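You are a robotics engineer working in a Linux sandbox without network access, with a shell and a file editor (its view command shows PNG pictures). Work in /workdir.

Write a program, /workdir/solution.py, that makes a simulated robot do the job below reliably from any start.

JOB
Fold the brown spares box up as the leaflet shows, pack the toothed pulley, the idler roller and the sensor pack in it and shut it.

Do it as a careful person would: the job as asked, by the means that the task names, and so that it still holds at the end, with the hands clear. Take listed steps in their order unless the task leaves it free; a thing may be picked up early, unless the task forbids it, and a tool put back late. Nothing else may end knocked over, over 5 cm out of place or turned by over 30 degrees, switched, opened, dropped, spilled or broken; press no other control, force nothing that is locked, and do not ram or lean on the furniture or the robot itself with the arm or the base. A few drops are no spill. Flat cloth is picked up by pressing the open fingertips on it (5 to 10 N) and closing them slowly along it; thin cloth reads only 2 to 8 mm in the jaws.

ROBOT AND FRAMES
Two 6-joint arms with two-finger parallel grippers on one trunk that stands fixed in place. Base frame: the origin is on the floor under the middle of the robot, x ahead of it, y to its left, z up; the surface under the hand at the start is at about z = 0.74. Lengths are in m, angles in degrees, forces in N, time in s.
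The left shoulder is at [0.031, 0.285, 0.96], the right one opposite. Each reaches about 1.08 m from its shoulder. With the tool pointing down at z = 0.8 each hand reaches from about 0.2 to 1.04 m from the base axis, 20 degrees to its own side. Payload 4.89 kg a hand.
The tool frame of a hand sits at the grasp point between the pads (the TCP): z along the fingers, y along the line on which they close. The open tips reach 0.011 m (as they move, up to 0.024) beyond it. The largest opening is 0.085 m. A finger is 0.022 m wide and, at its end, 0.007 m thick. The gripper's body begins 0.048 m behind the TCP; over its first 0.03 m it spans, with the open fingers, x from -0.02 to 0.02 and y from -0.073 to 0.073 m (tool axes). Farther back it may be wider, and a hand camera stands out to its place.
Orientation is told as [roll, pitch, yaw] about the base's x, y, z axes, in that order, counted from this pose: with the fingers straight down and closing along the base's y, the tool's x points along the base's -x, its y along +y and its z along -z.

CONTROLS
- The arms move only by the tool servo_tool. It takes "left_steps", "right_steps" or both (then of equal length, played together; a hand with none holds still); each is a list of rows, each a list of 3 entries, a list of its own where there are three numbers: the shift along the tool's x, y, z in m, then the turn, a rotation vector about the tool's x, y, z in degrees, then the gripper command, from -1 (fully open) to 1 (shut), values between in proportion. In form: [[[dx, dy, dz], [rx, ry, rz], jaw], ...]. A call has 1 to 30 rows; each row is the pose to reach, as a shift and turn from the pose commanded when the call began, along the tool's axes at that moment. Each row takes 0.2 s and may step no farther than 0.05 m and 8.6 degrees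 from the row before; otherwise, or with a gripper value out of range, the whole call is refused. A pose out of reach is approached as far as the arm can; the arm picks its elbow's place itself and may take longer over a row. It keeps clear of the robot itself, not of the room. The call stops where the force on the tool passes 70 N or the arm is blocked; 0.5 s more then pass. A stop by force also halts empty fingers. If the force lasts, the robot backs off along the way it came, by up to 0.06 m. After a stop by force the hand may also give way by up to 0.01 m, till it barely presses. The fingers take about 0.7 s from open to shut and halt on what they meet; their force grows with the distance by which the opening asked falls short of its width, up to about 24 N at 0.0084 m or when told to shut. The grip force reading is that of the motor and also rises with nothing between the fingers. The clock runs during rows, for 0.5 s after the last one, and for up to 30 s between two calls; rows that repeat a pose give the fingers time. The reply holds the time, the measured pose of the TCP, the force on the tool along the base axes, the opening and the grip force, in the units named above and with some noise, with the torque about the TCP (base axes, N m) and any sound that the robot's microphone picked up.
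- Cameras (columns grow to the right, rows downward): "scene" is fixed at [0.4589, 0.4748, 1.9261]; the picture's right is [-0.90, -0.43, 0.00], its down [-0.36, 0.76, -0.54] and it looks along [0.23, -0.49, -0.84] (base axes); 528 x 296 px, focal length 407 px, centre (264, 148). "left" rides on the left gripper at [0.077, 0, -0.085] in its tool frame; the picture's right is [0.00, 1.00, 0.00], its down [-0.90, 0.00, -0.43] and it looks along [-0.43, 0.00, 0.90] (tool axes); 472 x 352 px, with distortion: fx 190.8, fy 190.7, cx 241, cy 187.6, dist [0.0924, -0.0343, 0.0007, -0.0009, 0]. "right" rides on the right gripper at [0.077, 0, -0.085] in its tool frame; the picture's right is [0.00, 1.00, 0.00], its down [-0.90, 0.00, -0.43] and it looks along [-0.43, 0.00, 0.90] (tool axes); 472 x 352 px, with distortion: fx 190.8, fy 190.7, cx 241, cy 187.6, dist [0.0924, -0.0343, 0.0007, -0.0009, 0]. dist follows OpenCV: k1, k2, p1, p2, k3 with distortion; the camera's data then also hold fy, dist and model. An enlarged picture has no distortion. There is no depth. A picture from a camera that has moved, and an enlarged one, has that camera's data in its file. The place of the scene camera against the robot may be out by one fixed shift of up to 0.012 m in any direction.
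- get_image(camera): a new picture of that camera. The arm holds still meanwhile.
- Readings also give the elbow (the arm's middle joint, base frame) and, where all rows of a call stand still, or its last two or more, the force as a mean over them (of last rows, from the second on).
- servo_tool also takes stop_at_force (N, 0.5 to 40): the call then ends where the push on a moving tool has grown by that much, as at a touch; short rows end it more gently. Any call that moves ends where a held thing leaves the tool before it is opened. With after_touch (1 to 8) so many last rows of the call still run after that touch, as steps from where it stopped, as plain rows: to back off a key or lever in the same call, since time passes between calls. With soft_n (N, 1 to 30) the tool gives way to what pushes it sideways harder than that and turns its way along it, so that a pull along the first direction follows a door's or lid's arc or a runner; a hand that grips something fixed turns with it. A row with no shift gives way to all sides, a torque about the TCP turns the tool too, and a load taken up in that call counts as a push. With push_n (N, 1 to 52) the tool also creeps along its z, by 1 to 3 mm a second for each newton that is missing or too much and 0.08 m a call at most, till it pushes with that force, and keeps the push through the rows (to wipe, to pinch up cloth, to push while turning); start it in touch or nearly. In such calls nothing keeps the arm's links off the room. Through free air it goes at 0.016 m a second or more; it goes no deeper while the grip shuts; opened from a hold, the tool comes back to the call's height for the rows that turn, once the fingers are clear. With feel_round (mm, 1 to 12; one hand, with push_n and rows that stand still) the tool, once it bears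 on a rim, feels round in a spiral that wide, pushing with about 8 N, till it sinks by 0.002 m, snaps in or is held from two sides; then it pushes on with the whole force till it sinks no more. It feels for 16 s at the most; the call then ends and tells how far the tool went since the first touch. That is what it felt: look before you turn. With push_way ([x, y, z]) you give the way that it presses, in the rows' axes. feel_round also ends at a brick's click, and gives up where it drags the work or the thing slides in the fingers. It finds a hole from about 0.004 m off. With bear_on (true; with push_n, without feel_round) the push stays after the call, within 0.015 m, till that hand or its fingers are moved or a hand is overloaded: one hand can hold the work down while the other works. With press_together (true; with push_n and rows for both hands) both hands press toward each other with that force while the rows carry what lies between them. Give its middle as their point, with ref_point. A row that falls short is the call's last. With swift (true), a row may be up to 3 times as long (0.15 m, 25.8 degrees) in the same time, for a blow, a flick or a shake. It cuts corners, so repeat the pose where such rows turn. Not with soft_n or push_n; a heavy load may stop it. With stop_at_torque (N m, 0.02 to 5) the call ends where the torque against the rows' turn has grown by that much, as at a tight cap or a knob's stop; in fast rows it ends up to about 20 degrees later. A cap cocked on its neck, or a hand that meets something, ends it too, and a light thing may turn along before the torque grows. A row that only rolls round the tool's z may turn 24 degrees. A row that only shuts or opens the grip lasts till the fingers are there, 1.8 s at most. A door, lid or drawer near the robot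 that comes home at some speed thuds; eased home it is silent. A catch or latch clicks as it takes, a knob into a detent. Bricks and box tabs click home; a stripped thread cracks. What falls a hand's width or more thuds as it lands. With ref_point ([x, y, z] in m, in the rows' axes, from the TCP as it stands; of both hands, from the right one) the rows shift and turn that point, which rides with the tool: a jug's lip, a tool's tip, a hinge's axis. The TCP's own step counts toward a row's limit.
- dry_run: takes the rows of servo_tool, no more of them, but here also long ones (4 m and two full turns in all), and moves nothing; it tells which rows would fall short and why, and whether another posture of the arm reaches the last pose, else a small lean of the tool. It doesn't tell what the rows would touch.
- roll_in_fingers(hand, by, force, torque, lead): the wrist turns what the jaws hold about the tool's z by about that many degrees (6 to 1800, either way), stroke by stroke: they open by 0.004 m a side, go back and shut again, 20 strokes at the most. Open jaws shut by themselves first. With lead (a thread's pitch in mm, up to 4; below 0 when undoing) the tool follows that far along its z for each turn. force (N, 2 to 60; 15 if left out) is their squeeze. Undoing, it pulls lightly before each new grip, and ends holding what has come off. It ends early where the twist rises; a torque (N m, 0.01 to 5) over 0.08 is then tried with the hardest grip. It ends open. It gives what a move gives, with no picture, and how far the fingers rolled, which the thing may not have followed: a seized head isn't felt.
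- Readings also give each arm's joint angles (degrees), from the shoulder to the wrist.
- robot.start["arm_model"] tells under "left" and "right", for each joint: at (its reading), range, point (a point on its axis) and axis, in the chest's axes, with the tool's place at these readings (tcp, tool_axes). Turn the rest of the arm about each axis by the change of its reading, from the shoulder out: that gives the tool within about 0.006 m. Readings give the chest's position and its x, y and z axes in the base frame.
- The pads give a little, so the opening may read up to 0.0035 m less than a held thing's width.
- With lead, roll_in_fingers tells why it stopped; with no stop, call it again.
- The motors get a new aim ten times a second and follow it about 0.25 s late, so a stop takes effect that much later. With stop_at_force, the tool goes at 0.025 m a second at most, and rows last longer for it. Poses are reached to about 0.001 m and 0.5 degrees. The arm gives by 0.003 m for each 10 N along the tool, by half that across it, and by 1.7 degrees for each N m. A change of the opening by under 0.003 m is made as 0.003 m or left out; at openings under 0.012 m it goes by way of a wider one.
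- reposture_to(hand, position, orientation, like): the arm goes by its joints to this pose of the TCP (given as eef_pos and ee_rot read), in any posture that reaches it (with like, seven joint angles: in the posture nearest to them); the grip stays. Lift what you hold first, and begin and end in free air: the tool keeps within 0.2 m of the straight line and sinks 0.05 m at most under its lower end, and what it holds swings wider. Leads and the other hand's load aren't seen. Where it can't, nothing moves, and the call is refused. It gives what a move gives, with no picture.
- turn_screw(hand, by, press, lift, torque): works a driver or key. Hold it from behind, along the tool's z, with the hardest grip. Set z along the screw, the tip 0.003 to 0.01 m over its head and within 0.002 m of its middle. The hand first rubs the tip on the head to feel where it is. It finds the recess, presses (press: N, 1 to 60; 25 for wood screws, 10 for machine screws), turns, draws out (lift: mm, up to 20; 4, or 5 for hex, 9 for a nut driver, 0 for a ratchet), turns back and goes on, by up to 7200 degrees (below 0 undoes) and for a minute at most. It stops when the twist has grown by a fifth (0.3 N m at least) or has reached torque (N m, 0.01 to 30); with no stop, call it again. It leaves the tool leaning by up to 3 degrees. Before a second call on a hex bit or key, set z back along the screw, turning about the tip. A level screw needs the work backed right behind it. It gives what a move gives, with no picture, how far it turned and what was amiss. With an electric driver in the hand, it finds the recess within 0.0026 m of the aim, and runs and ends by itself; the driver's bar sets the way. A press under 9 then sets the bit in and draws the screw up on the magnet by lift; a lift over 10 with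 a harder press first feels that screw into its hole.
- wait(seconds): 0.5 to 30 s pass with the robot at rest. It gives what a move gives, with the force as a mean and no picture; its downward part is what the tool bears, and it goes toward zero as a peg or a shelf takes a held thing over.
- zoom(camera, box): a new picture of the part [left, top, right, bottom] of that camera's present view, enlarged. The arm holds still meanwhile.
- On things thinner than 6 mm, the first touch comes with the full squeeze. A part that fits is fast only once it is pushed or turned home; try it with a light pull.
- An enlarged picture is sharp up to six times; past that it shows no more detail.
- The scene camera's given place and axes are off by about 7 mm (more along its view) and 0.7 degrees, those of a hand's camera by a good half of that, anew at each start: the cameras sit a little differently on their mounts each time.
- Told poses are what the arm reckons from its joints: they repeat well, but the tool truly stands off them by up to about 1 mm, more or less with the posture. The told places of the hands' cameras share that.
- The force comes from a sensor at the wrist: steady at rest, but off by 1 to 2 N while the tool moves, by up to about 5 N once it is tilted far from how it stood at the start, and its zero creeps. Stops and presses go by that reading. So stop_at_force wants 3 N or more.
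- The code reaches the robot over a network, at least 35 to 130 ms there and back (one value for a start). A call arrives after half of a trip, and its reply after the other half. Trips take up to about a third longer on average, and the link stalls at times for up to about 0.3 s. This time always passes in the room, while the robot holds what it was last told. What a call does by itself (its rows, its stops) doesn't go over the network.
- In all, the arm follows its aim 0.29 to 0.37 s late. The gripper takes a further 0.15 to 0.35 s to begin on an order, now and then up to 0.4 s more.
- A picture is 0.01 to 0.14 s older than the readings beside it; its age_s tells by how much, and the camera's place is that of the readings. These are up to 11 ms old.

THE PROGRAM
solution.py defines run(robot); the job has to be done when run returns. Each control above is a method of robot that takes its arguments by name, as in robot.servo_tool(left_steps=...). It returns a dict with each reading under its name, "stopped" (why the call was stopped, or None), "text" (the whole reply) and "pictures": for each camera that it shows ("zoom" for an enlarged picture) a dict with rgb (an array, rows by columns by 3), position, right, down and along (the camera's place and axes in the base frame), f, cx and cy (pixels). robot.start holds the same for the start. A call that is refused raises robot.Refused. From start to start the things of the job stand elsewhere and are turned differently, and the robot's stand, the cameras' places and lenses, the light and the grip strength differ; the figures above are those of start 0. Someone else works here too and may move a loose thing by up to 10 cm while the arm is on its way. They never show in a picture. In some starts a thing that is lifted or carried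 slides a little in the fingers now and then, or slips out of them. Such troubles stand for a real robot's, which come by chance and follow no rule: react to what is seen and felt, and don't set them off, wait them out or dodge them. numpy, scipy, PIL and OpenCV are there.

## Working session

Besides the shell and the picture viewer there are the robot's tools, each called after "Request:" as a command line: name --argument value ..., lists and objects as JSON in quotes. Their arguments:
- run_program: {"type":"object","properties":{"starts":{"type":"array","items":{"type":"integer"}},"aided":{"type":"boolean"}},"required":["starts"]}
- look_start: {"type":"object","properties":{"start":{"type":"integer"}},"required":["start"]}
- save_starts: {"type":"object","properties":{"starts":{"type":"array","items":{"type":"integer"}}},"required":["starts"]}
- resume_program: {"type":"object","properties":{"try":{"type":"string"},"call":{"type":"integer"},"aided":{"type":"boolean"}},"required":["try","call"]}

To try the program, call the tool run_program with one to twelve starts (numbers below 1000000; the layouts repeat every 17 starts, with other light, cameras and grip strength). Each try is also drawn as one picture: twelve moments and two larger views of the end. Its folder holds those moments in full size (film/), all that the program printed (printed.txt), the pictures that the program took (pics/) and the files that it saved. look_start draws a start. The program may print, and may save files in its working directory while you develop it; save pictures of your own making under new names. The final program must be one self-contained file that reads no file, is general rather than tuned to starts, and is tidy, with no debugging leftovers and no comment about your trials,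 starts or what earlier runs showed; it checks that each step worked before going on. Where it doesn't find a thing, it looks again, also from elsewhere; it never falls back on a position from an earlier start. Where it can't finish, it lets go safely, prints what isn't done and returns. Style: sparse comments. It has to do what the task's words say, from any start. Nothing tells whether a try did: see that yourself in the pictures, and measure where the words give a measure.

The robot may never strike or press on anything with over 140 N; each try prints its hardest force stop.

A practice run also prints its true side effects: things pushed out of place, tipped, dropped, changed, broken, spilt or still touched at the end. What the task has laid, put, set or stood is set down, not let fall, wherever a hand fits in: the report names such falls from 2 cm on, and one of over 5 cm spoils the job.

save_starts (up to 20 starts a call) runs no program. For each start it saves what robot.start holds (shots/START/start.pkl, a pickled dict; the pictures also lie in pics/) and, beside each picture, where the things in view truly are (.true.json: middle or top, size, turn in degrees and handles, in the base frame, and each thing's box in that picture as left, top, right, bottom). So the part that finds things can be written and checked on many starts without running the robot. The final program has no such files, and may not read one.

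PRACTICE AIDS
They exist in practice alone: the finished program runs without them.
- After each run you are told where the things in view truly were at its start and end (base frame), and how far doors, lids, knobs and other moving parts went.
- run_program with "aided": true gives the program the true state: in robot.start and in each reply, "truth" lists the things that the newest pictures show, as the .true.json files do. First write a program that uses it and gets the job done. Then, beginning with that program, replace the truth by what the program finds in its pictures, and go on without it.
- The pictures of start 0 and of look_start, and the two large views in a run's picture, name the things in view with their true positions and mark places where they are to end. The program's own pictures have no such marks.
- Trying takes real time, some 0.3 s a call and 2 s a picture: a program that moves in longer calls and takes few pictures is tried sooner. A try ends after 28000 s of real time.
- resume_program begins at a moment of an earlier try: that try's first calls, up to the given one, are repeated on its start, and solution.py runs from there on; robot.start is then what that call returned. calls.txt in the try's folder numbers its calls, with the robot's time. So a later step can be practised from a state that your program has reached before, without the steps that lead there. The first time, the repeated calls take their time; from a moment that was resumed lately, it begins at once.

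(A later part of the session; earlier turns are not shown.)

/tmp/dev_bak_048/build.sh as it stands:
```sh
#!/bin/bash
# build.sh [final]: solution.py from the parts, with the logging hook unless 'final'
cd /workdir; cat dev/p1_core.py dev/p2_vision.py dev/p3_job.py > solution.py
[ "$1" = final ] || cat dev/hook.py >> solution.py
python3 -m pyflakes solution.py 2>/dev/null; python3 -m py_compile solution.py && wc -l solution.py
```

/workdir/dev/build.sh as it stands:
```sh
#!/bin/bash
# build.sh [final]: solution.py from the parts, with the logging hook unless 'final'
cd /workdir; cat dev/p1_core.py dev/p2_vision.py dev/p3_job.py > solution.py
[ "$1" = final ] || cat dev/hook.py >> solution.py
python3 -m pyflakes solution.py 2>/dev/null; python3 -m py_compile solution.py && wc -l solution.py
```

```bash
cd /workdir && dev/build.sh final && wc -l solution.py && sed -n 1,420p solution.py
```

```text
1462 solution.py
1462 solution.py
"""Fold the spares box, pack the pulley, the roller and the sensor pack in it, and shut it.

Lengths are in mm and angles in degrees. The box frame has its origin on the table under the
middle of the box's floor, Y toward the front wall and X toward the far side.
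"""
from collections import namedtuple

import cv2
import numpy as np
from numpy.linalg import norm
from scipy.optimize import least_squares
from scipy.spatial.transform import Rotation

LEFT, RIGHT = HANDS = ('left', 'right')
UP = np.array([0, 0, 1.0])
TOOL_DOWN = np.diag([-1.0, 1, -1])
OPEN = 85
SHOULDER = {LEFT: np.array([60, 420, 960]), RIGHT: np.array([60, -420, 960])}
LONGEST_STRETCH = 795

Pose = namedtuple('Pose', 'place axes gap')


class Failed(Exception):
    """A step could not be done."""


class Blocked(Exception):
    """A move was refused or ended early."""


def vec(*values):
    return np.array(values, float)


def sin(angle):
    return np.sin(np.radians(angle))


def cos(angle):
    return np.cos(np.radians(angle))


def polar(length, angle):
    return length * vec(cos(angle), sin(angle))


def turn(rotvec):
    return Rotation.from_rotvec(np.asarray(rotvec, float), degrees=True).as_matrix()


def rotvec_of(matrix):
    return Rotation.from_matrix(matrix).as_rotvec(degrees=True)


def wrap(angle, period=360):
    return (angle + period / 2) % period - period / 2


def raised(pose, by):
    return pose._replace(place=pose.place + by * UP)


def heading(pose):
    """The yaw at which a pose closes its fingers."""
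    return np.degrees(np.arctan2(-pose.axes[0, 1], pose.axes[1, 1]))


def finger_reach(gap):
    return np.interp(gap, [0, 21, 42.5, 64, 85], [24, 23.7, 21.5, 17.5, 11])


def stretch(hand, pose):
    """Distance from the shoulder to the first wrist joint that `pose` asks for."""
    wrist = pose.place - 242 * pose.axes[:, 2] - SHOULDER[hand]
    aside = np.degrees(np.arcsin(134 / norm(wrist[:2]))) * np.sign(SHOULDER[hand][1])
    plane = np.array([turn(aside * UP) @ (*wrist[:2], 0) / norm(wrist[:2]), UP])
    outward, upward = plane @ pose.axes[:, 2]
    return norm(plane @ wrist - 100 * vec(-upward, outward) / np.hypot(outward, upward))


class Frame:
    """A level frame on the table, in which poses of the hands are given."""

    def __init__(self, x, y, z, yaw=0.0):
        self.origin, self.yaw, self.axes = vec(x, y, z), yaw, turn(yaw * UP)

    def world(self, points):
        return np.asarray(points, float) @ self.axes.T + self.origin

    def local(self, points):
        return (np.asarray(points, float) - self.origin) @ self.axes

    def pose(self, tip, yaw=0, lean=(0, 0), gap=0, at=(0, 0)):
        """The pose that puts the point `at` (tool x, y) of the fingertips on `tip`.

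        The top of the hand leans toward X and Y by the angles in `lean`.
        """
        axes = self.axes @ turn((-lean[1], lean[0], 0)) @ turn(yaw * UP) @ TOOL_DOWN
        return Pose(self.world(tip) - axes @ vec(*at, finger_reach(gap)), axes, gap)

    def lean_to_reach(self, hand, tip, lean=(0, 0)):
        """`lean`, increased toward the shoulder until the arm reaches `tip`."""
        inward, lean = (self.local(SHOULDER[hand]) - tip)[:2], vec(*lean)
        for _ in range(40):
            if stretch(hand, self.pose(tip, 0, lean)) > LONGEST_STRETCH:
                lean += inward / norm(inward)
        return lean

    def reach(self, hand, tip, yaw=0, lean=(0, 0), gap=0):
        return self.pose(tip, yaw, self.lean_to_reach(hand, tip, lean), gap)


class Arms:
    """Moves the hands along straight lines between absolute poses."""

    def __init__(self, robot):
        self.robot, self.state, self.heard = robot, dict(robot.start), ''
        self.aim = {hand: self.measured(hand)._replace(gap=min(self.gap(hand), OPEN)) for hand in HANDS}

    def call(self, control, **arguments):
        try:
            reply = getattr(self.robot, control)(**arguments)
        except self.robot.Refused as refusal:
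            raise Blocked(str(refusal)) from None
        self.state.update(reply)
        self.heard += str(reply.get('heard') or '')
        return reply

    def gap(self, hand):
        return 1000 * self.state[hand + '_opening']

    def force(self, hand):
        return vec(*self.state[hand + '_contact_force'])

    def measured(self, hand):
        axes = Rotation.from_euler('xyz', self.state[hand + '_ee_rot'], degrees=True).as_matrix()
        return Pose(1000 * vec(*self.state[hand + '_eef_pos']), axes @ TOOL_DOWN, self.gap(hand))

    def tip(self, hand):
        place, axes, _ = self.measured(hand)
        return place + axes[:, 2] * finger_reach(self.aim[hand].gap)

    def sync(self, hand):
        self.aim[hand] = self.measured(hand)._replace(gap=self.aim[hand].gap)

    def settle(self, *hands):
        """Let hands in free air come to rest, and go on from where they truly are."""
        self.wait(0.5)
        for hand in hands:
            self.sync(hand)

    def wait(self, seconds):
        self.call('wait', seconds=seconds)

    def paths(self, ways, step):
        """Rows that take the hands through their poses, in step with each other."""
        rows, last = {hand: [] for hand in ways}, dict(self.aim)
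        for stage in zip(*ways.values()):
            legs = {hand: (pose.place - last[hand].place, rotvec_of(last[hand].axes.T @ pose.axes), pose.gap)
                    for hand, pose in zip(ways, stage)}
            count = np.ceil(max(max(norm(shift) / step, norm(twist) / 8, 1e-6) for shift, twist, _ in legs.values()))
            for hand, (shift, twist, gap) in legs.items():
                place, axes, first_gap = last[hand]
                rows[hand] += [Pose(place + shift * t, axes @ turn(twist * t), first_gap + (gap - first_gap) * t)
                               for t in np.arange(1, count + 1) / count]
                last[hand] = rows[hand][-1]
        return rows

    def send(self, rows, **options):
        steps = {}
        for hand, poses in rows.items():
            place, axes, _ = self.aim[hand]
            steps[hand + '_steps'] = [[(axes.T @ (pose.place - place) / 1000).tolist(),
                                       rotvec_of(axes.T @ pose.axes).tolist(),
                                       float(np.clip(1 - 2 * pose.gap / OPEN, -1, 1))] for pose in poses]
            self.aim[hand] = poses[-1]
        reply = self.call('servo_tool', **steps, **options)
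        stopped = reply['stopped'] or ('short by' in reply['text'] and 'a pose is out of reach')
        if stopped or 'push_n' in options:
            for hand in rows:
                self.sync(hand)
        return stopped

    def move(self, ways, step=40):
        """Move each hand in `ways` through its poses, `step` mm a row at most."""
        rows, let_go = self.paths(ways, step), 0
        while all(rows.values()):
            batch = {hand: poses[:30] for hand, poses in rows.items()}
            stopped = self.send(batch)
            if not stopped:
                rows = {hand: poses[30:] for hand, poses in rows.items()}
                continue
            # Card that springs from between the fingers ends a call without any harm.
            let_go += 1
            if 'held thing' not in stopped or let_go > 5:
                raise Blocked(stopped)
            done = min(self.rows_done(hand, poses) for hand, poses in batch.items())
            rows = self.paths({hand: poses[done:] for hand, poses in rows.items()}, step)

    def rows_done(self, hand, poses):
        now = self.measured(hand)
        misses = [norm(pose.place - now.place) + abs(pose.gap - now.gap) / 4 for pose in poses]
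        return min(int(np.argmin(misses)) + 1, len(poses) - 1)

    def go(self, hand, *poses, step=40):
        start = self.aim[hand]
        if abs(heading(poses[0]) - heading(start)) > 170:
            # The short way round could wind the wrist to its stop.
            self.move({hand: [start._replace(axes=start.axes @ turn(heading(start) * UP))]})
        self.move({hand: poses}, step)

    def shift(self, hand, by, step=40):
        self.go(hand, self.aim[hand]._replace(place=self.aim[hand].place + by), step=step)

    def grip(self, hand, gap):
        self.go(hand, self.aim[hand]._replace(gap=gap))

    def press(self, hand, way, force, by=(0, 0, 0), rows=3, keep=False):
        """Push along `way` with `force` while shifting `by`; `keep` holds the push afterwards."""
        start = self.aim[hand]
        poses = [start._replace(place=start.place + vec(*by) * t) for t in np.arange(1, rows + 1) / rows]
        options = {'bear_on': True} if keep else {}
        way = start.axes.T @ way / norm(way)
        stopped = self.send({hand: poses}, push_n=float(force), push_way=way.tolist(), **options)
        if stopped and 'held thing' not in stopped:
            raise Blocked(stopped)

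    def touch(self, hand, by, force=4, step=2):
        """Move slowly by `by` until the hand meets something; tells whether it did."""
        start = self.aim[hand]
        rows = self.paths({hand: [start._replace(place=start.place + by)]}, step)[hand]
        return any(self.send({hand: rows[first:first + 30]}, stop_at_force=force)
                   for first in range(0, len(rows), 30))


CARD = 2.8
NEAR, FAR = -1, 1
SIDE = {NEAR: 'near side', FAR: 'far side'}
WING = {NEAR: 'near wing', FAR: 'far wing'}
FRONT_EAR = {NEAR: 'near front ear', FAR: 'far front ear'}
BACK_EAR = {NEAR: 'near back ear', FAR: 'far back ear'}
PULLEY, ROLLER, SENSOR = ITEMS = ('toothed pulley', 'idler roller', 'sensor pack')
ITEM_TOP = 20.5
LEAST_SCORE = {PULLEY: 0.44, ROLLER: 0.3, SENSOR: 0.32}


def blank_panels():
    """For each panel: its parent, a point on its hinge, the way from the hinge, its flat outline."""
    def band(*half):
        return [(s * x, y) for x, y in half for s in (-1, 1)]

    panels = {
        'floor': (None, (0, 0), (0, 1), band((91.5, -86.5), (91.5, 86.5))),
        'front wall': ('floor', (0, 86.5), (0, 1), band((92.9, 86.5), (92.9, 139.5))),
        'wall top': ('front wall', (0, 139.5), (0, 1), band((88.6, 139.5), (88.6, 146.3))),
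        'inner wall': ('wall top', (0, 146.3), (0, 1), band((88.6, 146.3), (86.2, 197))),
        'back wall': ('floor', (0, -86.5), (0, -1), band((92.9, -86.5), (92.9, -139.6))),
        'lid': ('back wall', (0, -139.6), (0, -1), band((87.5, -139.6), (87.5, -302.7))),
        'flap': ('lid', (0, -302.7), (0, -1), band((82, -302.7), (70.5, -347.3))),
    }
    ear = [(95, 83.2), (141.8, 83.2), (141.8, 122.8), (132.4, 142.8), (95, 142.8)]
    wing = [(87.5, 147), (96, 148.8), (106, 154.8), (116.8, 166.8), (126.8, 182.8), (131.8, 196.8),
            (131.8, 279.2), (87.5, 296.4)]
    for s in (NEAR, FAR):
        panels[SIDE[s]] = ('floor', (s * 91.5, 0), (s, 0), [(s * x, y) for x in (91.5, 144.4) for y in (-83.2, 83.2)])
        panels[FRONT_EAR[s]] = (SIDE[s], (0, 84), (0, 1), [(s * x, y) for x, y in ear])
        panels[BACK_EAR[s]] = (SIDE[s], (0, -84), (0, -1), [(s * x, -y) for x, y in ear])
        panels[WING[s]] = ('lid', (s * 87, 0), (s, 0), [(s * x, -y) for x, y in wing])
        panels[f'tab {s}'] = ('inner wall', (0, 197), (0, 1), [(s * x, y) for x in (32, 68) for y in (190, 200.3)])
    return panels


PANELS = blank_panels()
PRISMS = {name: np.array([(x, y, z) for x, y in panel[3] for z in (0, CARD)]) for name, panel in PANELS.items()}
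PANEL_CORNERS = np.split(np.arange(sum(map(len, PRISMS.values()))), np.cumsum([len(p) for p in PRISMS.values()])[:-1])


def placements(folds):
    """Rotation and shift of each panel in the box frame, at the given fold angles."""
    placed = {None: (np.eye(3), np.zeros(3))}
    for name, (parent, hinge, (x, y), _) in PANELS.items():
        axes, shift = placed[parent]
        if folds.get(name):
            bend, hinge = turn(vec(y, -x, 0) * folds[name]), vec(*hinge, CARD / 2)
            axes, shift = axes @ bend, shift + axes @ (hinge - bend @ hinge)
        placed[name] = axes, shift
    return placed


def corners(folds):
    placed = placements(folds)
    return np.vstack([prism @ placed[name][0].T + placed[name][1] for name, prism in PRISMS.items()])


def cast(points, eye):
    """Where `points` appear on the plane z = 0, seen from `eye`."""
    return eye[:2] + (points[..., :2] - eye[:2]) * eye[2] / np.maximum(eye[2] - points[..., 2:], 30)


def lifted(points, z=0.0):
    return np.concatenate([points, np.full(points.shape[:-1] + (1,), float(z))], -1)


def tint(rgb):
    return np.log((rgb[..., 0] + 6) / (rgb[..., 2] + 6))


def brown_from(card, background):
    """The tint that parts card from background; upright panels are far browner than flat ones."""
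    return background + min(card - background, 0.42) / 2


class View:
    """A picture with its camera. `mount` holds the camera's shift, turn and edge bias."""

    def __init__(self, picture, mount):
        self.picture, self.rgb, self.mount = picture, picture['rgb'].astype(np.float32), mount
        self.eye, self.axes = self.camera(mount)

    def camera(self, mount):
        axes = np.column_stack([self.picture[key] for key in ('right', 'down', 'along')])
        return 1000 * np.asarray(self.picture['position']) + axes @ mount[:3], axes @ turn(mount[3:6])

    def sample(self, points):
        """Colours at a 2D array of world points, and which of them are in the picture and lit."""
        lens = self.picture
        ray = (points - self.eye) @ self.axes
        depth = np.maximum(ray[..., 2], 1e-3)
        x, y = np.clip(ray[..., 0] / depth, -1.5, 1.5), np.clip(ray[..., 1] / depth, -1.2, 1.2)
        k1, k2, p1, p2, k3 = np.zeros(5) if lens.get('dist') is None else lens['dist']
        r2 = x * x + y * y
        gain = 1 + r2 * (k1 + r2 * (k2 + r2 * k3))
        u = lens['cx'] - 0.5 + lens['f'] * (x * gain + 2 * p1 * x * y + p2 * (r2 + 2 * x * x))
        v = lens['cy'] - 0.5 + lens.get('fy', lens['f']) * (y * gain + p1 * (r2 + 2 * y * y) + 2 * p2 * x * y)
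        rows, columns = self.rgb.shape[:2]
        seen = (u > 1) & (u < columns - 2) & (v > 1) & (v < rows - 2) & (abs(x) < 1.5) & (abs(y) < 1.2)
        return cv2.remap(self.rgb, u.astype(np.float32), v.astype(np.float32), cv2.INTER_LINEAR), seen


def grid(xs, ys, z=0.0):
    return lifted(np.stack(np.meshgrid(xs, ys), -1), z)


def footprint(flat, shape, origin, pitch):
    """Mask of the panels whose corners lie at `flat`, on a grid that begins at `origin`."""
    mask = np.zeros(shape, np.uint8)
    for index in PANEL_CORNERS:
        hull = cv2.convexHull(np.round((flat[index] - origin) / pitch * 16).astype(np.int32))
        cv2.fillConvexPoly(mask, hull, 1, shift=4)
    return mask


def search_box(views, around, span, yaws, folds):
    """Rough frame of the box: where its outline best parts brown from not brown."""
    pitch, margin = 6, 66
    offsets = pitch * np.arange(-span // pitch - margin, span // pitch + margin + 1)
    points = grid(offsets, offsets) + around.origin
    total, count = np.zeros((2,) + points.shape[:2], np.float32)
    for view in views:
        rgb, seen = view.sample(points)
        seen &= rgb.max(-1) > 45
        if seen.any():
            total += np.clip(tint(rgb) - np.percentile(tint(rgb)[seen], 25), 0, 0.7) * seen
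            count += seen
    known = (count > 0).astype(np.float32)
    brown = total / np.maximum(count, 1)
    best, solid = (0.0, None), corners(folds)
    for yaw in yaws:
        flat = cast(solid @ turn(yaw * UP).T, views[0].eye - around.origin)
        inside = footprint(flat, (2 * margin + 1,) * 2, -margin * pitch, pitch)
        ring = cv2.dilate(inside, np.ones((9, 9), np.uint8)) - inside
        means = []
        for mask in (inside.astype(np.float32), ring.astype(np.float32)):
            covered = cv2.matchTemplate(known, mask, cv2.TM_CCORR)
            means.append(cv2.matchTemplate(brown, mask, cv2.TM_CCORR) / np.maximum(covered, 1))
            means[-1][covered < 0.35 * mask.sum()] = np.nan
        score = np.nan_to_num(means[0] - means[1])
        row, column = np.unravel_index(score.argmax(), score.shape)
        if score[row, column] > best[0]:
            best = score[row, column], Frame(*points[row + margin, column + margin], yaw)
    return best[1] if best[0] > 0.12 else None


def outline(eye, folds, clearance):
    """Points on the box's outline as seen from `eye`: their edges' corners, places and normals."""
    flat = cast(corners(folds), eye)
    hulls = [index[cv2.convexHull(flat[index].astype(np.float32), returnPoints=False)[:, 0]] for index in PANEL_CORNERS]
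    ends, places, normals, borders = [], [], [], []
    for hull in hulls:
        pairs = np.column_stack([hull, np.roll(hull, -1)])
        start, run = flat[hull], flat[pairs[:, 1]] - flat[hull]
        length = norm(run, axis=1)
        outward = run[:, ::-1] * (1, -1) / np.maximum(length, 1e-6)[:, None]
        borders.append((outward, (outward * start).sum(1)))
        for i in np.flatnonzero(length > 9):
            for along in np.arange(4, length[i] - 3, 3):
                ends.append(pairs[i])
                places.append(start[i] + run[i] * along / length[i])
                normals.append(outward[i])
    ends, places, normals = map(np.array, (ends, places, normals))
    probes = places[:, None] + normals[:, None] * np.linspace(0.2, clearance, 5)[:, None]
    covered = np.any([(probes @ outward.T <= limit).all(-1).any(-1) for outward, limit in borders], axis=0)
    return ends[~covered], places[~covered], normals[~covered]


def trace_outline(view, frame, folds, reach):
    """Rays, in the camera's axes, to where the card truly ends near its expected outline."""
    ends, places, normals = outline(frame.local(view.eye), folds, reach + 2)
    offsets = np.arange(-reach - 4, reach + 4.1, 0.5)
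    rgb, seen = view.sample(frame.world(lifted(places[:, None] + normals[:, None] * offsets[:, None])))
    usable = seen.all(1) & (rgb[:, -1].max(-1) > 45) & (rgb[:, 0].max(-1) > 30)
    if usable.sum() < 20:
        return ends[:0], np.zeros((0, 3)), 0
    ends, places, normals, rgb = ends[usable], places[usable], normals[usable], rgb[usable]
    card, background = np.percentile(tint(rgb[:, 0]), 65), np.percentile(tint(rgb[:, -1]), 35)
    excess = rgb[..., 0] - np.exp(background) * rgb[..., 2]
    fall = -np.gradient(cv2.GaussianBlur(excess, (9, 1), 1.5), axis=1)
    brown = tint(rgb) > brown_from(card, background)
    candidate = brown[:, :-16] & ~brown[:, 16:] & (rgb[:, 16:].max(-1) > 45)
```

```bash
cd /workdir && sed -n 420,820p solution.py
```

```text
    candidate = brown[:, :-16] & ~brown[:, 16:] & (rgb[:, 16:].max(-1) > 45)
    peak = 8 + (fall[:, 8:-8] * candidate).argmax(1)
    rows = np.arange(len(peak))
    before, top, after = (fall[rows, peak + i] for i in (-1, 0, 1))
    found = candidate[rows, peak - 8] & (top >= np.maximum(before, after)) & (top > 0.8) & (card - background > 0.15)
    offset = offsets[peak] + 0.25 * (after - before) / np.maximum(2 * top - before - after, 1e-6)
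    rays = (frame.world(lifted(places + normals * offset[:, None])) - view.eye) @ view.axes
    return ends[found], (rays / norm(rays, axis=1)[:, None])[found], len(found)


def fit_box(views, frame, folds, loose=None, calibrate=False, reaches=(14, 7, 4)):
    """Fit the box's frame, the `loose` folds (name: spread) and, if asked, the camera's mount.

    Returns frame, folds and mount, or None where the outline does not bear them out.
    """
    loose, z, mount = loose or {}, frame.origin[2], views[0].mount
    prior = np.r_[frame.origin[:2], frame.yaw, [folds.get(name, 0) for name in loose], np.zeros(7 * calibrate)]
    spread = np.r_[30, 30, 10, list(loose.values()), [5, 5, 5, 0.5, 0.5, 0.5, 0.5] * calibrate]
    values = np.r_[prior[:len(prior) - 7 * calibrate], mount[:7 * calibrate]]

    def unpack(values):
        return (Frame(*values[:2], z, values[2]), {**folds, **dict(zip(loose, values[3:]))},
                values[-7:] if calibrate else mount)

    def misses(values):
        frame, folds, mount = unpack(values)
        solid, pixels = frame.world(corners(folds)), []
        for view, (ends, rays, _) in zip(views, traces):
            eye, axes = view.camera(mount)
            plane = np.cross(solid[ends[:, 0]] - eye, solid[ends[:, 1]] - eye)
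            sine = ((rays @ axes.T) * plane).sum(1) / norm(plane, axis=1)
            pixels.append(view.picture['f'] * sine - mount[6])
        return np.concatenate(pixels + [(values - prior) / spread])

    for reach in reaches:
        frame, now, mount = unpack(values)
        views = [View(view.picture, mount) for view in views]
        traces = [trace_outline(view, frame, now, reach) for view in views]
        if sum(len(trace[0]) for trace in traces) < 40:
            return None
        result = least_squares(misses, values, bounds=(prior - 4 * spread, prior + 4 * spread),
                               loss='cauchy', f_scale=reach / 7, x_scale=spread, max_nfev=25)
        values = result.x
    close = abs(result.fun[:-len(values)]) < 1.2
    slopes = np.vstack([result.jac[:-len(values)][close], np.diag(1 / spread)])
    doubt = np.sqrt(np.diag(np.linalg.inv(slopes.T @ slopes)))
    if close.sum() < 0.5 * sum(trace[2] for trace in traces) or max(doubt[:2]) > 1 + calibrate or doubt[2] > 0.4:
        return None
    return unpack(values)


def fold_by_outline(view, frame, folds, name, angles):
    """The one of `angles` for a fold at which the box's outline best follows the rim of the brown."""
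    def score(angle):
        _, places, normals = outline(frame.local(view.eye), {**folds, name: angle}, 4)
        rgb, seen = view.sample(frame.world(lifted(places[:, None] + normals[:, None] * [[-3], [3]])))
        usable = seen.all(1) & (rgb.max(-1) > (30, 45)).all(1)
        return (np.clip(-np.diff(tint(rgb[usable])), 0, 0.3) - 0.08).sum() - 0.002 * abs(angle - folds.get(name, 0))

    return max(angles, key=score)


def fold_by_edges(view, frame, folds, name, angles):
    """The one of `angles` for an ear's fold at which its rim best follows edges in the picture."""
    rim = lifted(np.array(PANELS[name][3]), CARD / 2)
    rim = np.vstack([np.linspace(start, end, 12)[2:-1] for start, end in zip(rim[1:], np.roll(rim, -1, 0)[1:])])
    eye, scores = frame.local(view.eye), []
    for angle in angles:
        axes, shift = placements({**folds, name: angle})[name]
        flat = cast(rim @ axes.T + shift, eye).reshape(-1, 9, 2)
        run = flat[:, -1:] - flat[:, :1]
        across = run[..., ::-1] * (1, -1) / norm(run, axis=-1, keepdims=True)
        strips = flat[:, :, None] + across[:, :, None] * np.arange(-4, 4.1)[:, None]
        rgb, seen = view.sample(frame.world(lifted(strips.reshape(-1, 9, 2))))
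        light = np.log(rgb.mean(-1) + 20)
        steps = np.minimum(abs(light[:, 2:] - light[:, :-2]), 0.2) * (1 - 0.1 * abs(np.arange(-3, 4)))
        scores.append((steps.max(1) * seen.all(1)).mean())
    return angles[np.argmax(scores)]


def find_rim(views, points):
    """Index of the column of `points` at which the light table first gives way to the dark."""
    drops = []
    for view in views:
        rgb, seen = view.sample(points)
        light = np.where(seen, np.log(rgb.sum(-1) + 30), np.nan)
        drops.append(light[:, :-4] - light[:, 4:])
    drops = np.vstack(drops)
    share = (drops > 0.25).sum(0) / np.maximum(np.isfinite(drops).sum(0), 15)
    return int(np.argmax(share > 0.6 * share.max())) + 3 if share.max() > 0.4 else None


def ring_means(light, pitch, inner, outer, sectors):
    """For each pixel, the mean of `light` in each sector of a ring around it."""
    offsets = pitch * np.arange(-(outer // pitch), outer // pitch + 1)
    x, y = np.meshgrid(offsets, offsets)
    ring = (np.hypot(x, y) >= inner) & (np.hypot(x, y) <= outer)
    sector = np.round(np.arctan2(y, x) / (2 * np.pi) * sectors) % sectors
    kernels = [np.float32(ring & (sector == i)) for i in range(sectors)]
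    return np.array([cv2.filter2D(light, -1, kernel / kernel.sum()) for kernel in kernels])


def wheel_scores(item, light, pitch):
    """The pulley is a plain disc with a dark bore, the roller a light ring in a dark tyre."""
    bore = ring_means(light, pitch, 0, 2.2, 1)[0]
    hub, rim = ring_means(light, pitch, 5.5, 9, 8), ring_means(light, pitch, 13, 17, 8)
    if item == PULLEY:
        return np.sort(hub, 0)[1] - bore - 1.5 * abs(rim - hub.mean(0)).mean(0) - 2 * np.maximum(4.0 - rim.mean(0), 0)
    around = np.sort(ring_means(light, pitch, 24, 29, 8), 0)[3]
    return np.minimum((hub - rim).min(0), around - rim.max(0)) + 0.2 * np.clip(hub.mean(0) - bore, -1, 1)


def pack_scores(blue, light, pitch, eye, yaw):
    """The sensor pack is blue, but for a white half of its top with a bar code; it may lie upside down."""
    size = 56 // pitch

    def mask(xs, ys, zs=(0,)):
        points = cast(np.array([(x, y, z) for x in xs for y in ys for z in zs]) @ turn(yaw * UP).T, eye)
        hull = cv2.convexHull(np.round((points / pitch + size) * 16).astype(np.int32))
        return cv2.fillConvexPoly(np.zeros((2 * size + 1,) * 2, np.uint8), hull, 1, shift=4)

    def contrast(picture, inside, whole):
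        rest = whole > inside
        return cv2.filter2D(picture, -1, inside / inside.sum() - rest / rest.sum())

    body = mask((-33, 33), (-20, 20), (0, -ITEM_TOP))
    label, code = mask((-33, 33), (-20, -1)), mask((-22, 22), (-13, -7))
    surround = cv2.dilate(body, np.ones((16 // pitch + 1,) * 2, np.uint8))
    barred = np.min([-contrast(light, code, mask((-30, 30), ys)) for ys in ((-18, -14), (-6, -3))], axis=0)
    upright = contrast(blue, body > label, surround) + np.clip(barred, -0.05, 0.15)
    return np.maximum(upright, contrast(blue, body > 0, surround) + 0.05)


def find_item(view, item, around, span, allowed):
    """Frame of the likeliest place of `item` within `span` of `around` where `allowed` holds."""
    pitch = 1 if span <= 60 else 2
    offsets = np.arange(-span - 56, span + 57, pitch)
    points = grid(offsets, offsets, ITEM_TOP) + around.origin
    rgb, seen = view.sample(points)
    valid = cv2.erode(np.uint8(seen), np.ones((40 // pitch,) * 2, np.uint8), borderValue=0) & allowed(points)
    valid &= abs(points - around.origin)[..., :2].max(-1) <= span
    if not valid.any():
        return None
    light = np.log(rgb.mean(-1) + 20)

    def peak(scores):
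        index = np.unravel_index(np.where(valid, scores, -9).argmax(), scores.shape)
        return scores[index], points[index]

    if item == SENSOR:
        lit = seen & (light > np.median(light[seen]) - 0.3)
        excess = rgb[..., 2] * np.exp(np.percentile(tint(rgb)[lit], 15)) - rgb[..., 0]
        blue = np.clip(2.6 * excess / (rgb[..., 2] + np.percentile(rgb[..., 2][seen], 80)), 0, 0.7)
        eye = view.eye - peak(cv2.blur(blue, (30 // pitch,) * 2) - cv2.blur(blue, (90 // pitch,) * 2))[1]
        yaw = 0
        for turns in (range(0, 360, 15), range(-9, 10, 3), (-1, 0, 1)):
            score, place, yaw = max(((*peak(pack_scores(blue, light, pitch, eye, yaw + t)), yaw + t) for t in turns),
                                    key=lambda found: found[0])
    else:
        (score, place), yaw = peak(wheel_scores(item, light, pitch)), 0
    return Frame(*place[:2], around.origin[2], wrap(yaw, 180)) if score > LEAST_SCORE[item] else None


OUTWARD = {LEFT: 1, RIGHT: -1}
SIDE_HINGE = 91.5
FRONT_HINGE, BACK_HINGE = vec(86.5, CARD / 2), vec(-86.5, CARD / 2)
WALL, LID = 53.1, 163.1
LATCHED_FOLDS = {'front wall': 90, 'wall top': 93, 'inner wall': 86,
                 **dict.fromkeys([*SIDE.values(), *FRONT_EAR.values()], 90)}
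ITEM_SIZE = {PULLEY: vec(42, 42), ROLLER: vec(38, 38), SENSOR: vec(66, 40)}
ITEM_RADIUS = {PULLEY: 21, ROLLER: 19, SENSOR: 39}
ITEM_SLOT = {PULLEY: (-43, 10), ROLLER: (44, 10), SENSOR: (0, -42)}

# Where the working hand's camera looks from (tip, yaw), and where and how the other hand holds the box.
Look = namedtuple('Look', 'hand tip yaw')
Hold = namedtuple('Hold', 'hand spot lean force against yaw', defaults=((0, 0), 0))
OVER_BACK = Look(RIGHT, (0, -120, 170), 90)
OVER_LID = Look(RIGHT, (0, -320, 170), 90)
OVER_TRAY = Look(RIGHT, (20, -90, 210), 0)
OVER_FRONT = Look(LEFT, (0, 140, 170), -90)
OVER_ITEMS = Look(LEFT, (30, 30, 170), 0)
HOLD_BACK = Hold(RIGHT, (0, -40), (0, -25), 42)
HOLD_FRONT = Hold(LEFT, (0, 40), (0, 25), 42)


class Bench:
    """Knows where the table and the box are, and brings the box within reach of both hands."""

    def __init__(self, robot):
        self.arms = Arms(robot)
        self.mount = {hand: np.zeros(7) for hand in HANDS}
        self.bias = {hand: np.zeros(4) for hand in HANDS}
        self.table = Frame(0, 0, 740)
        self.box, self.folds, self.items = {}, {}, {}
        self.edge = self.left_end = self.station = self.holding = None

    def view(self, hand):
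        self.arms.settle(hand)
        return View(self.arms.call('get_image', camera=hand)['pictures'][hand], self.mount[hand])

    def set_box(self, hand, frame):
        """Each arm reckons its place a little differently, so each has its own frame of the box."""
        for other in HANDS:
            self.box[other] = Frame(*(np.r_[frame.origin, frame.yaw] + self.bias[other] - self.bias[hand]))

    def rise(self, hand, height):
        missing = self.table.origin[2] + height - self.arms.tip(hand)[2]
        if missing > 3:
            self.arms.shift(hand, missing * UP)

    def stand_by(self, hand):
        self.rise(hand, 110)
        self.arms.go(hand, self.table.reach(hand, (self.edge + 80, {LEFT: 300, RIGHT: -560}[hand], 260), gap=OPEN))

    def survey(self):
        for hand in HANDS:
            self.rise(hand, 330)
        for x, y, z in ((600, 200, 400), (520, 130, 450), (700, 260, 380)):
            self.arms.move({hand: [self.table.reach(hand, (x, OUTWARD[hand] * y - 20, z), gap=OPEN)] for hand in HANDS})
            views = [self.view(hand) for hand in HANDS]
            box = search_box(views, Frame(700, -150, self.table.origin[2]), 400, range(-180, 180, 4), {})
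            if not box:
                continue
            x, y, z = box.origin
            xs, ys = np.arange(x - 40, 280, -4), np.arange(y + 200, 800, 4)
            front = find_rim(views, grid(xs, np.arange(-600, 300, 10), z))
            if front is None:
                continue
            left = find_rim(views[:1], grid(xs[front] + np.arange(30, 330, 10), ys, z).transpose(1, 0, 2))
            self.edge, self.left_end = xs[front], ys[left] if left else 500
            self.set_box(LEFT, box)
            self.choose_station()
            return
        raise Failed('the blank was not found')

    def choose_station(self):
        """The box is folded square to the table's edge, where the left hand still reaches its lid."""
        for y in range(-150, -40, 10):
            self.station = Frame(self.edge + 105, y, self.table.origin[2])
            farthest = (self.station.pose((35, -190, 100), lean=(-10, 20)),
                        self.station.pose((145, 60, 110), lean=(0, 10)))
            if all(stretch(LEFT, pose) < LONGEST_STRETCH + 5 for pose in farthest):
                return

    def calibrate(self, hand):
        """Find how the hand's camera sits on its mount, from four views of the flat blank."""
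        self.stand_by(RIGHT if hand == LEFT else LEFT)
        out = OUTWARD[hand]
        for _ in range(3):
            x, y, z = self.box[hand].origin
            over, views = Frame(min(x, self.edge + 170), y + {LEFT: 40, RIGHT: -100}[hand], z), []
            self.rise(hand, 150)
            for aside, height, yaw in ((90, 240, -90), (90, 170, 0), (-90, 240, 90), (-70, 150, 0)):
                self.arms.go(hand, over.reach(hand, (0, out * aside, height), out * yaw, gap=OPEN))
                views.append(self.view(hand))
            rough = search_box(views[-2:], self.box[hand], 150, self.box[hand].yaw + np.arange(-48, 49, 3), {})
            fit = rough and fit_box(views, rough, {}, calibrate=True, reaches=(18, 10, 6, 4))
            self.box[hand] = fit[0] if fit else rough or self.box[hand]
            if fit and all(fit_box([View(view.picture, fit[2])], fit[0], {}, reaches=(4,)) for view in views[::2]):
                self.mount[hand] = fit[2]
                return
        raise Failed(f'the {hand} camera could not be set on the blank')

    def feel_table(self, hand):
        box, spot = self.box[hand], (0, OUTWARD[hand] * 110)
        self.arms.go(hand, box.pose((*spot, 100)), box.pose((*spot, 14)))
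        self.arms.settle(hand)
        if not self.arms.touch(hand, -25 * UP, step=1):
            raise Failed('the blank was not felt under the hand')
        self.box[hand] = Frame(*box.origin[:2], self.arms.tip(hand)[2] - CARD, box.yaw)
        self.arms.shift(hand, 15 * UP, step=5)
        self.rise(hand, 110)

    def gauge(self):
        """Set both arms and their cameras on the blank where it will be folded."""
        for hand in HANDS:
            self.feel_table(hand)
            felt = self.box[hand]
            self.bias[hand] = np.array([0, 0, felt.origin[2] - self.table.origin[2], 0])
            self.stand_by(hand)
        for hand in HANDS:
            self.calibrate(hand)
        skew = np.r_[self.box[RIGHT].origin - self.box[LEFT].origin, self.box[RIGHT].yaw - self.box[LEFT].yaw]
        if abs(skew).max() < 5:
            self.bias[RIGHT] = self.bias[LEFT] + skew
        self.set_box(RIGHT, self.box[RIGHT])

    def glance(self, look, aside=(0, 0, 0)):
        self.rise(look.hand, 110)
        self.arms.go(look.hand, self.box[look.hand].reach(look.hand, vec(*look.tip) + aside, look.yaw, gap=OPEN))
        return self.view(look.hand)

    def look(self, look, insist=True):
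        """Find the box anew from above and return the view; other places are tried if need be."""
        hand, loose = look.hand, {name: 8 for name in self.folds if not (self.latched() and name in LATCHED_FOLDS)}
        for aside in ((0, 0, 0), (0, 0, 0), (-30, OUTWARD[hand] * 30, 60), (20, OUTWARD[hand] * 50, 120)):
            box, view = self.box[hand], self.glance(look, aside)
            fit = fit_box([view], box, self.folds, loose)
            if not fit:
                rough = search_box([view], box, 140, box.yaw + np.arange(-45, 46, 3), self.folds)
                fit = rough and fit_box([view], rough, self.folds, loose)
            if fit:
                self.set_box(hand, fit[0])
            if (fit and norm(fit[0].origin - box.origin) < 25) or not (fit or insist):
                return view
        raise Failed('the box was lost from sight')

    def latched(self):
        return self.folds.get('front wall') == 90

    def on_station(self, distance, angle):
        box = self.box[LEFT]
        return norm((box.origin - self.station.origin)[:2]) < distance and abs(wrap(box.yaw)) < angle

    def drag_frames(self):
        """The box's way to its station: first turned and drawn in, then slid along the edge."""
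        (x, y, z), yaw, (to_x, to_y, _) = self.box[LEFT].origin, wrap(self.box[LEFT].yaw), self.station.origin
        drawn = [Frame(x + (to_x - x) * t, y, z, yaw * (1 - t)) for t in np.linspace(0, 1, 10)]
        return drawn + [Frame(to_x, y + (to_y - y) * t, z) for t in np.linspace(0.2, 1, 5)]

    def drag(self):
        """Slide the box a stretch toward its station, with a fingertip on each end."""
        arms, frames, ways = self.arms, self.drag_frames(), {}
        ends = {RIGHT: -240 if self.folds.get('flap') else -325, LEFT: 30 if self.folds.get('front wall') else 170}
        spots = [(0, y, 0) for y in ends.values()]
        travel = [norm(frame.world(spots) - frames[0].world(spots), axis=1).max() for frame in frames]
        frames = frames[:np.argmax(np.r_[travel, np.inf] > 130)]
        for hand, y in ends.items():
            x = 0 if self.folds else np.clip(self.station.origin[0] - frames[0].world((0, y, 0))[0], -30, 55)
            tips, lean = [self.table.local(frame.world((x, y, 0))) for frame in frames], (0, 0)
            for tip in tips:
                lean = self.table.lean_to_reach(hand, tip + 70 * UP, lean)
            ways[hand] = [self.table.pose(tip, -90 if hand == LEFT else 0, lean) for tip in tips]
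            arms.go(hand, raised(ways[hand][0], 100), raised(ways[hand][0], 30))
        for hand in HANDS:
            arms.settle(hand)
            if not arms.touch(hand, -40 * UP, step=1.5) or arms.aim[hand].place[2] > ways[hand][0].place[2] + 14:
                raise Blocked('no card under the hand')
            depth = arms.aim[hand].place[2] - ways[hand][0].place[2] - 8
            ways[hand] = [raised(pose, depth) for pose in ways[hand]]
        arms.move({hand: way[:1] for hand, way in ways.items()})
        arms.move(ways, step=12)
        for height in (10, 22, 100):
            arms.move({hand: [raised(way[-1], height)] for hand, way in ways.items()})
        self.set_box(LEFT, frames[-1])

    def hold(self, hold, look):
        """Have one hand bear on the box while the other finds it exactly."""
        for _ in range(3):
            if hold != self.holding:
                self.release()
                if self.outward_move(hold.hand, hold.spot) > self.outward_move(look.hand, look.tip):
                    self.hover(hold)
                self.look(look)
                if not self.on_station(30, 8):
                    self.bring_to_station()
                    self.look(look)
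                self.bear_on(hold)
            self.look(look)
            if norm(self.box[hold.hand].local(self.arms.tip(hold.hand))[:2] - hold.spot) < 12:
                return
            self.release()
        raise Failed('the box could not be held down')

    def outward_move(self, hand, spot):
        return OUTWARD[hand] * (spot[1] - self.box[hand].local(self.arms.tip(hand))[1])

    def hold_pose(self, hold, height):
        box = self.box[hold.hand]
        return box.pose((*hold.spot, height), hold.yaw, box.lean_to_reach(hold.hand, (*hold.spot, 0), hold.lean))

    def hover(self, hold):
        self.arms.go(hold.hand, self.hold_pose(hold, 100))

    def bear_on(self, hold):
        arms, hand, box = self.arms, hold.hand, self.box[hold.hand]
        self.hover(hold)
        arms.go(hand, self.hold_pose(hold, 70))
        arms.settle(hand)
        if arms.touch(hand, self.hold_pose(hold, 9).place - arms.aim[hand].place, force=8, step=5):
            raise Blocked('something is under the hand')
        arms.go(hand, self.hold_pose(hold, 7), step=4)
        self.holding = hold
        arms.press(hand, -UP, hold.force, rows=8, keep=True)
        for _ in range(2):
            # The arm bends under its own push; take out the sideways load that this leaves.
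            ease = (arms.force(hand) - box.axes @ (*hold.against, 0)) * (0.22, 0.22, 0)
            if norm(ease) > 0.6:
                arms.press(hand, -UP, hold.force, ease, keep=True)

    def release(self):
        if self.holding:
            hand, self.holding = self.holding.hand, None
            self.arms.shift(hand, 32 * UP, step=8)
            self.arms.sync(hand)
            self.rise(hand, 100)

    def back_off(self):
        """Take both hands off whatever they have met."""
        self.holding = None
        for hand in HANDS:
```

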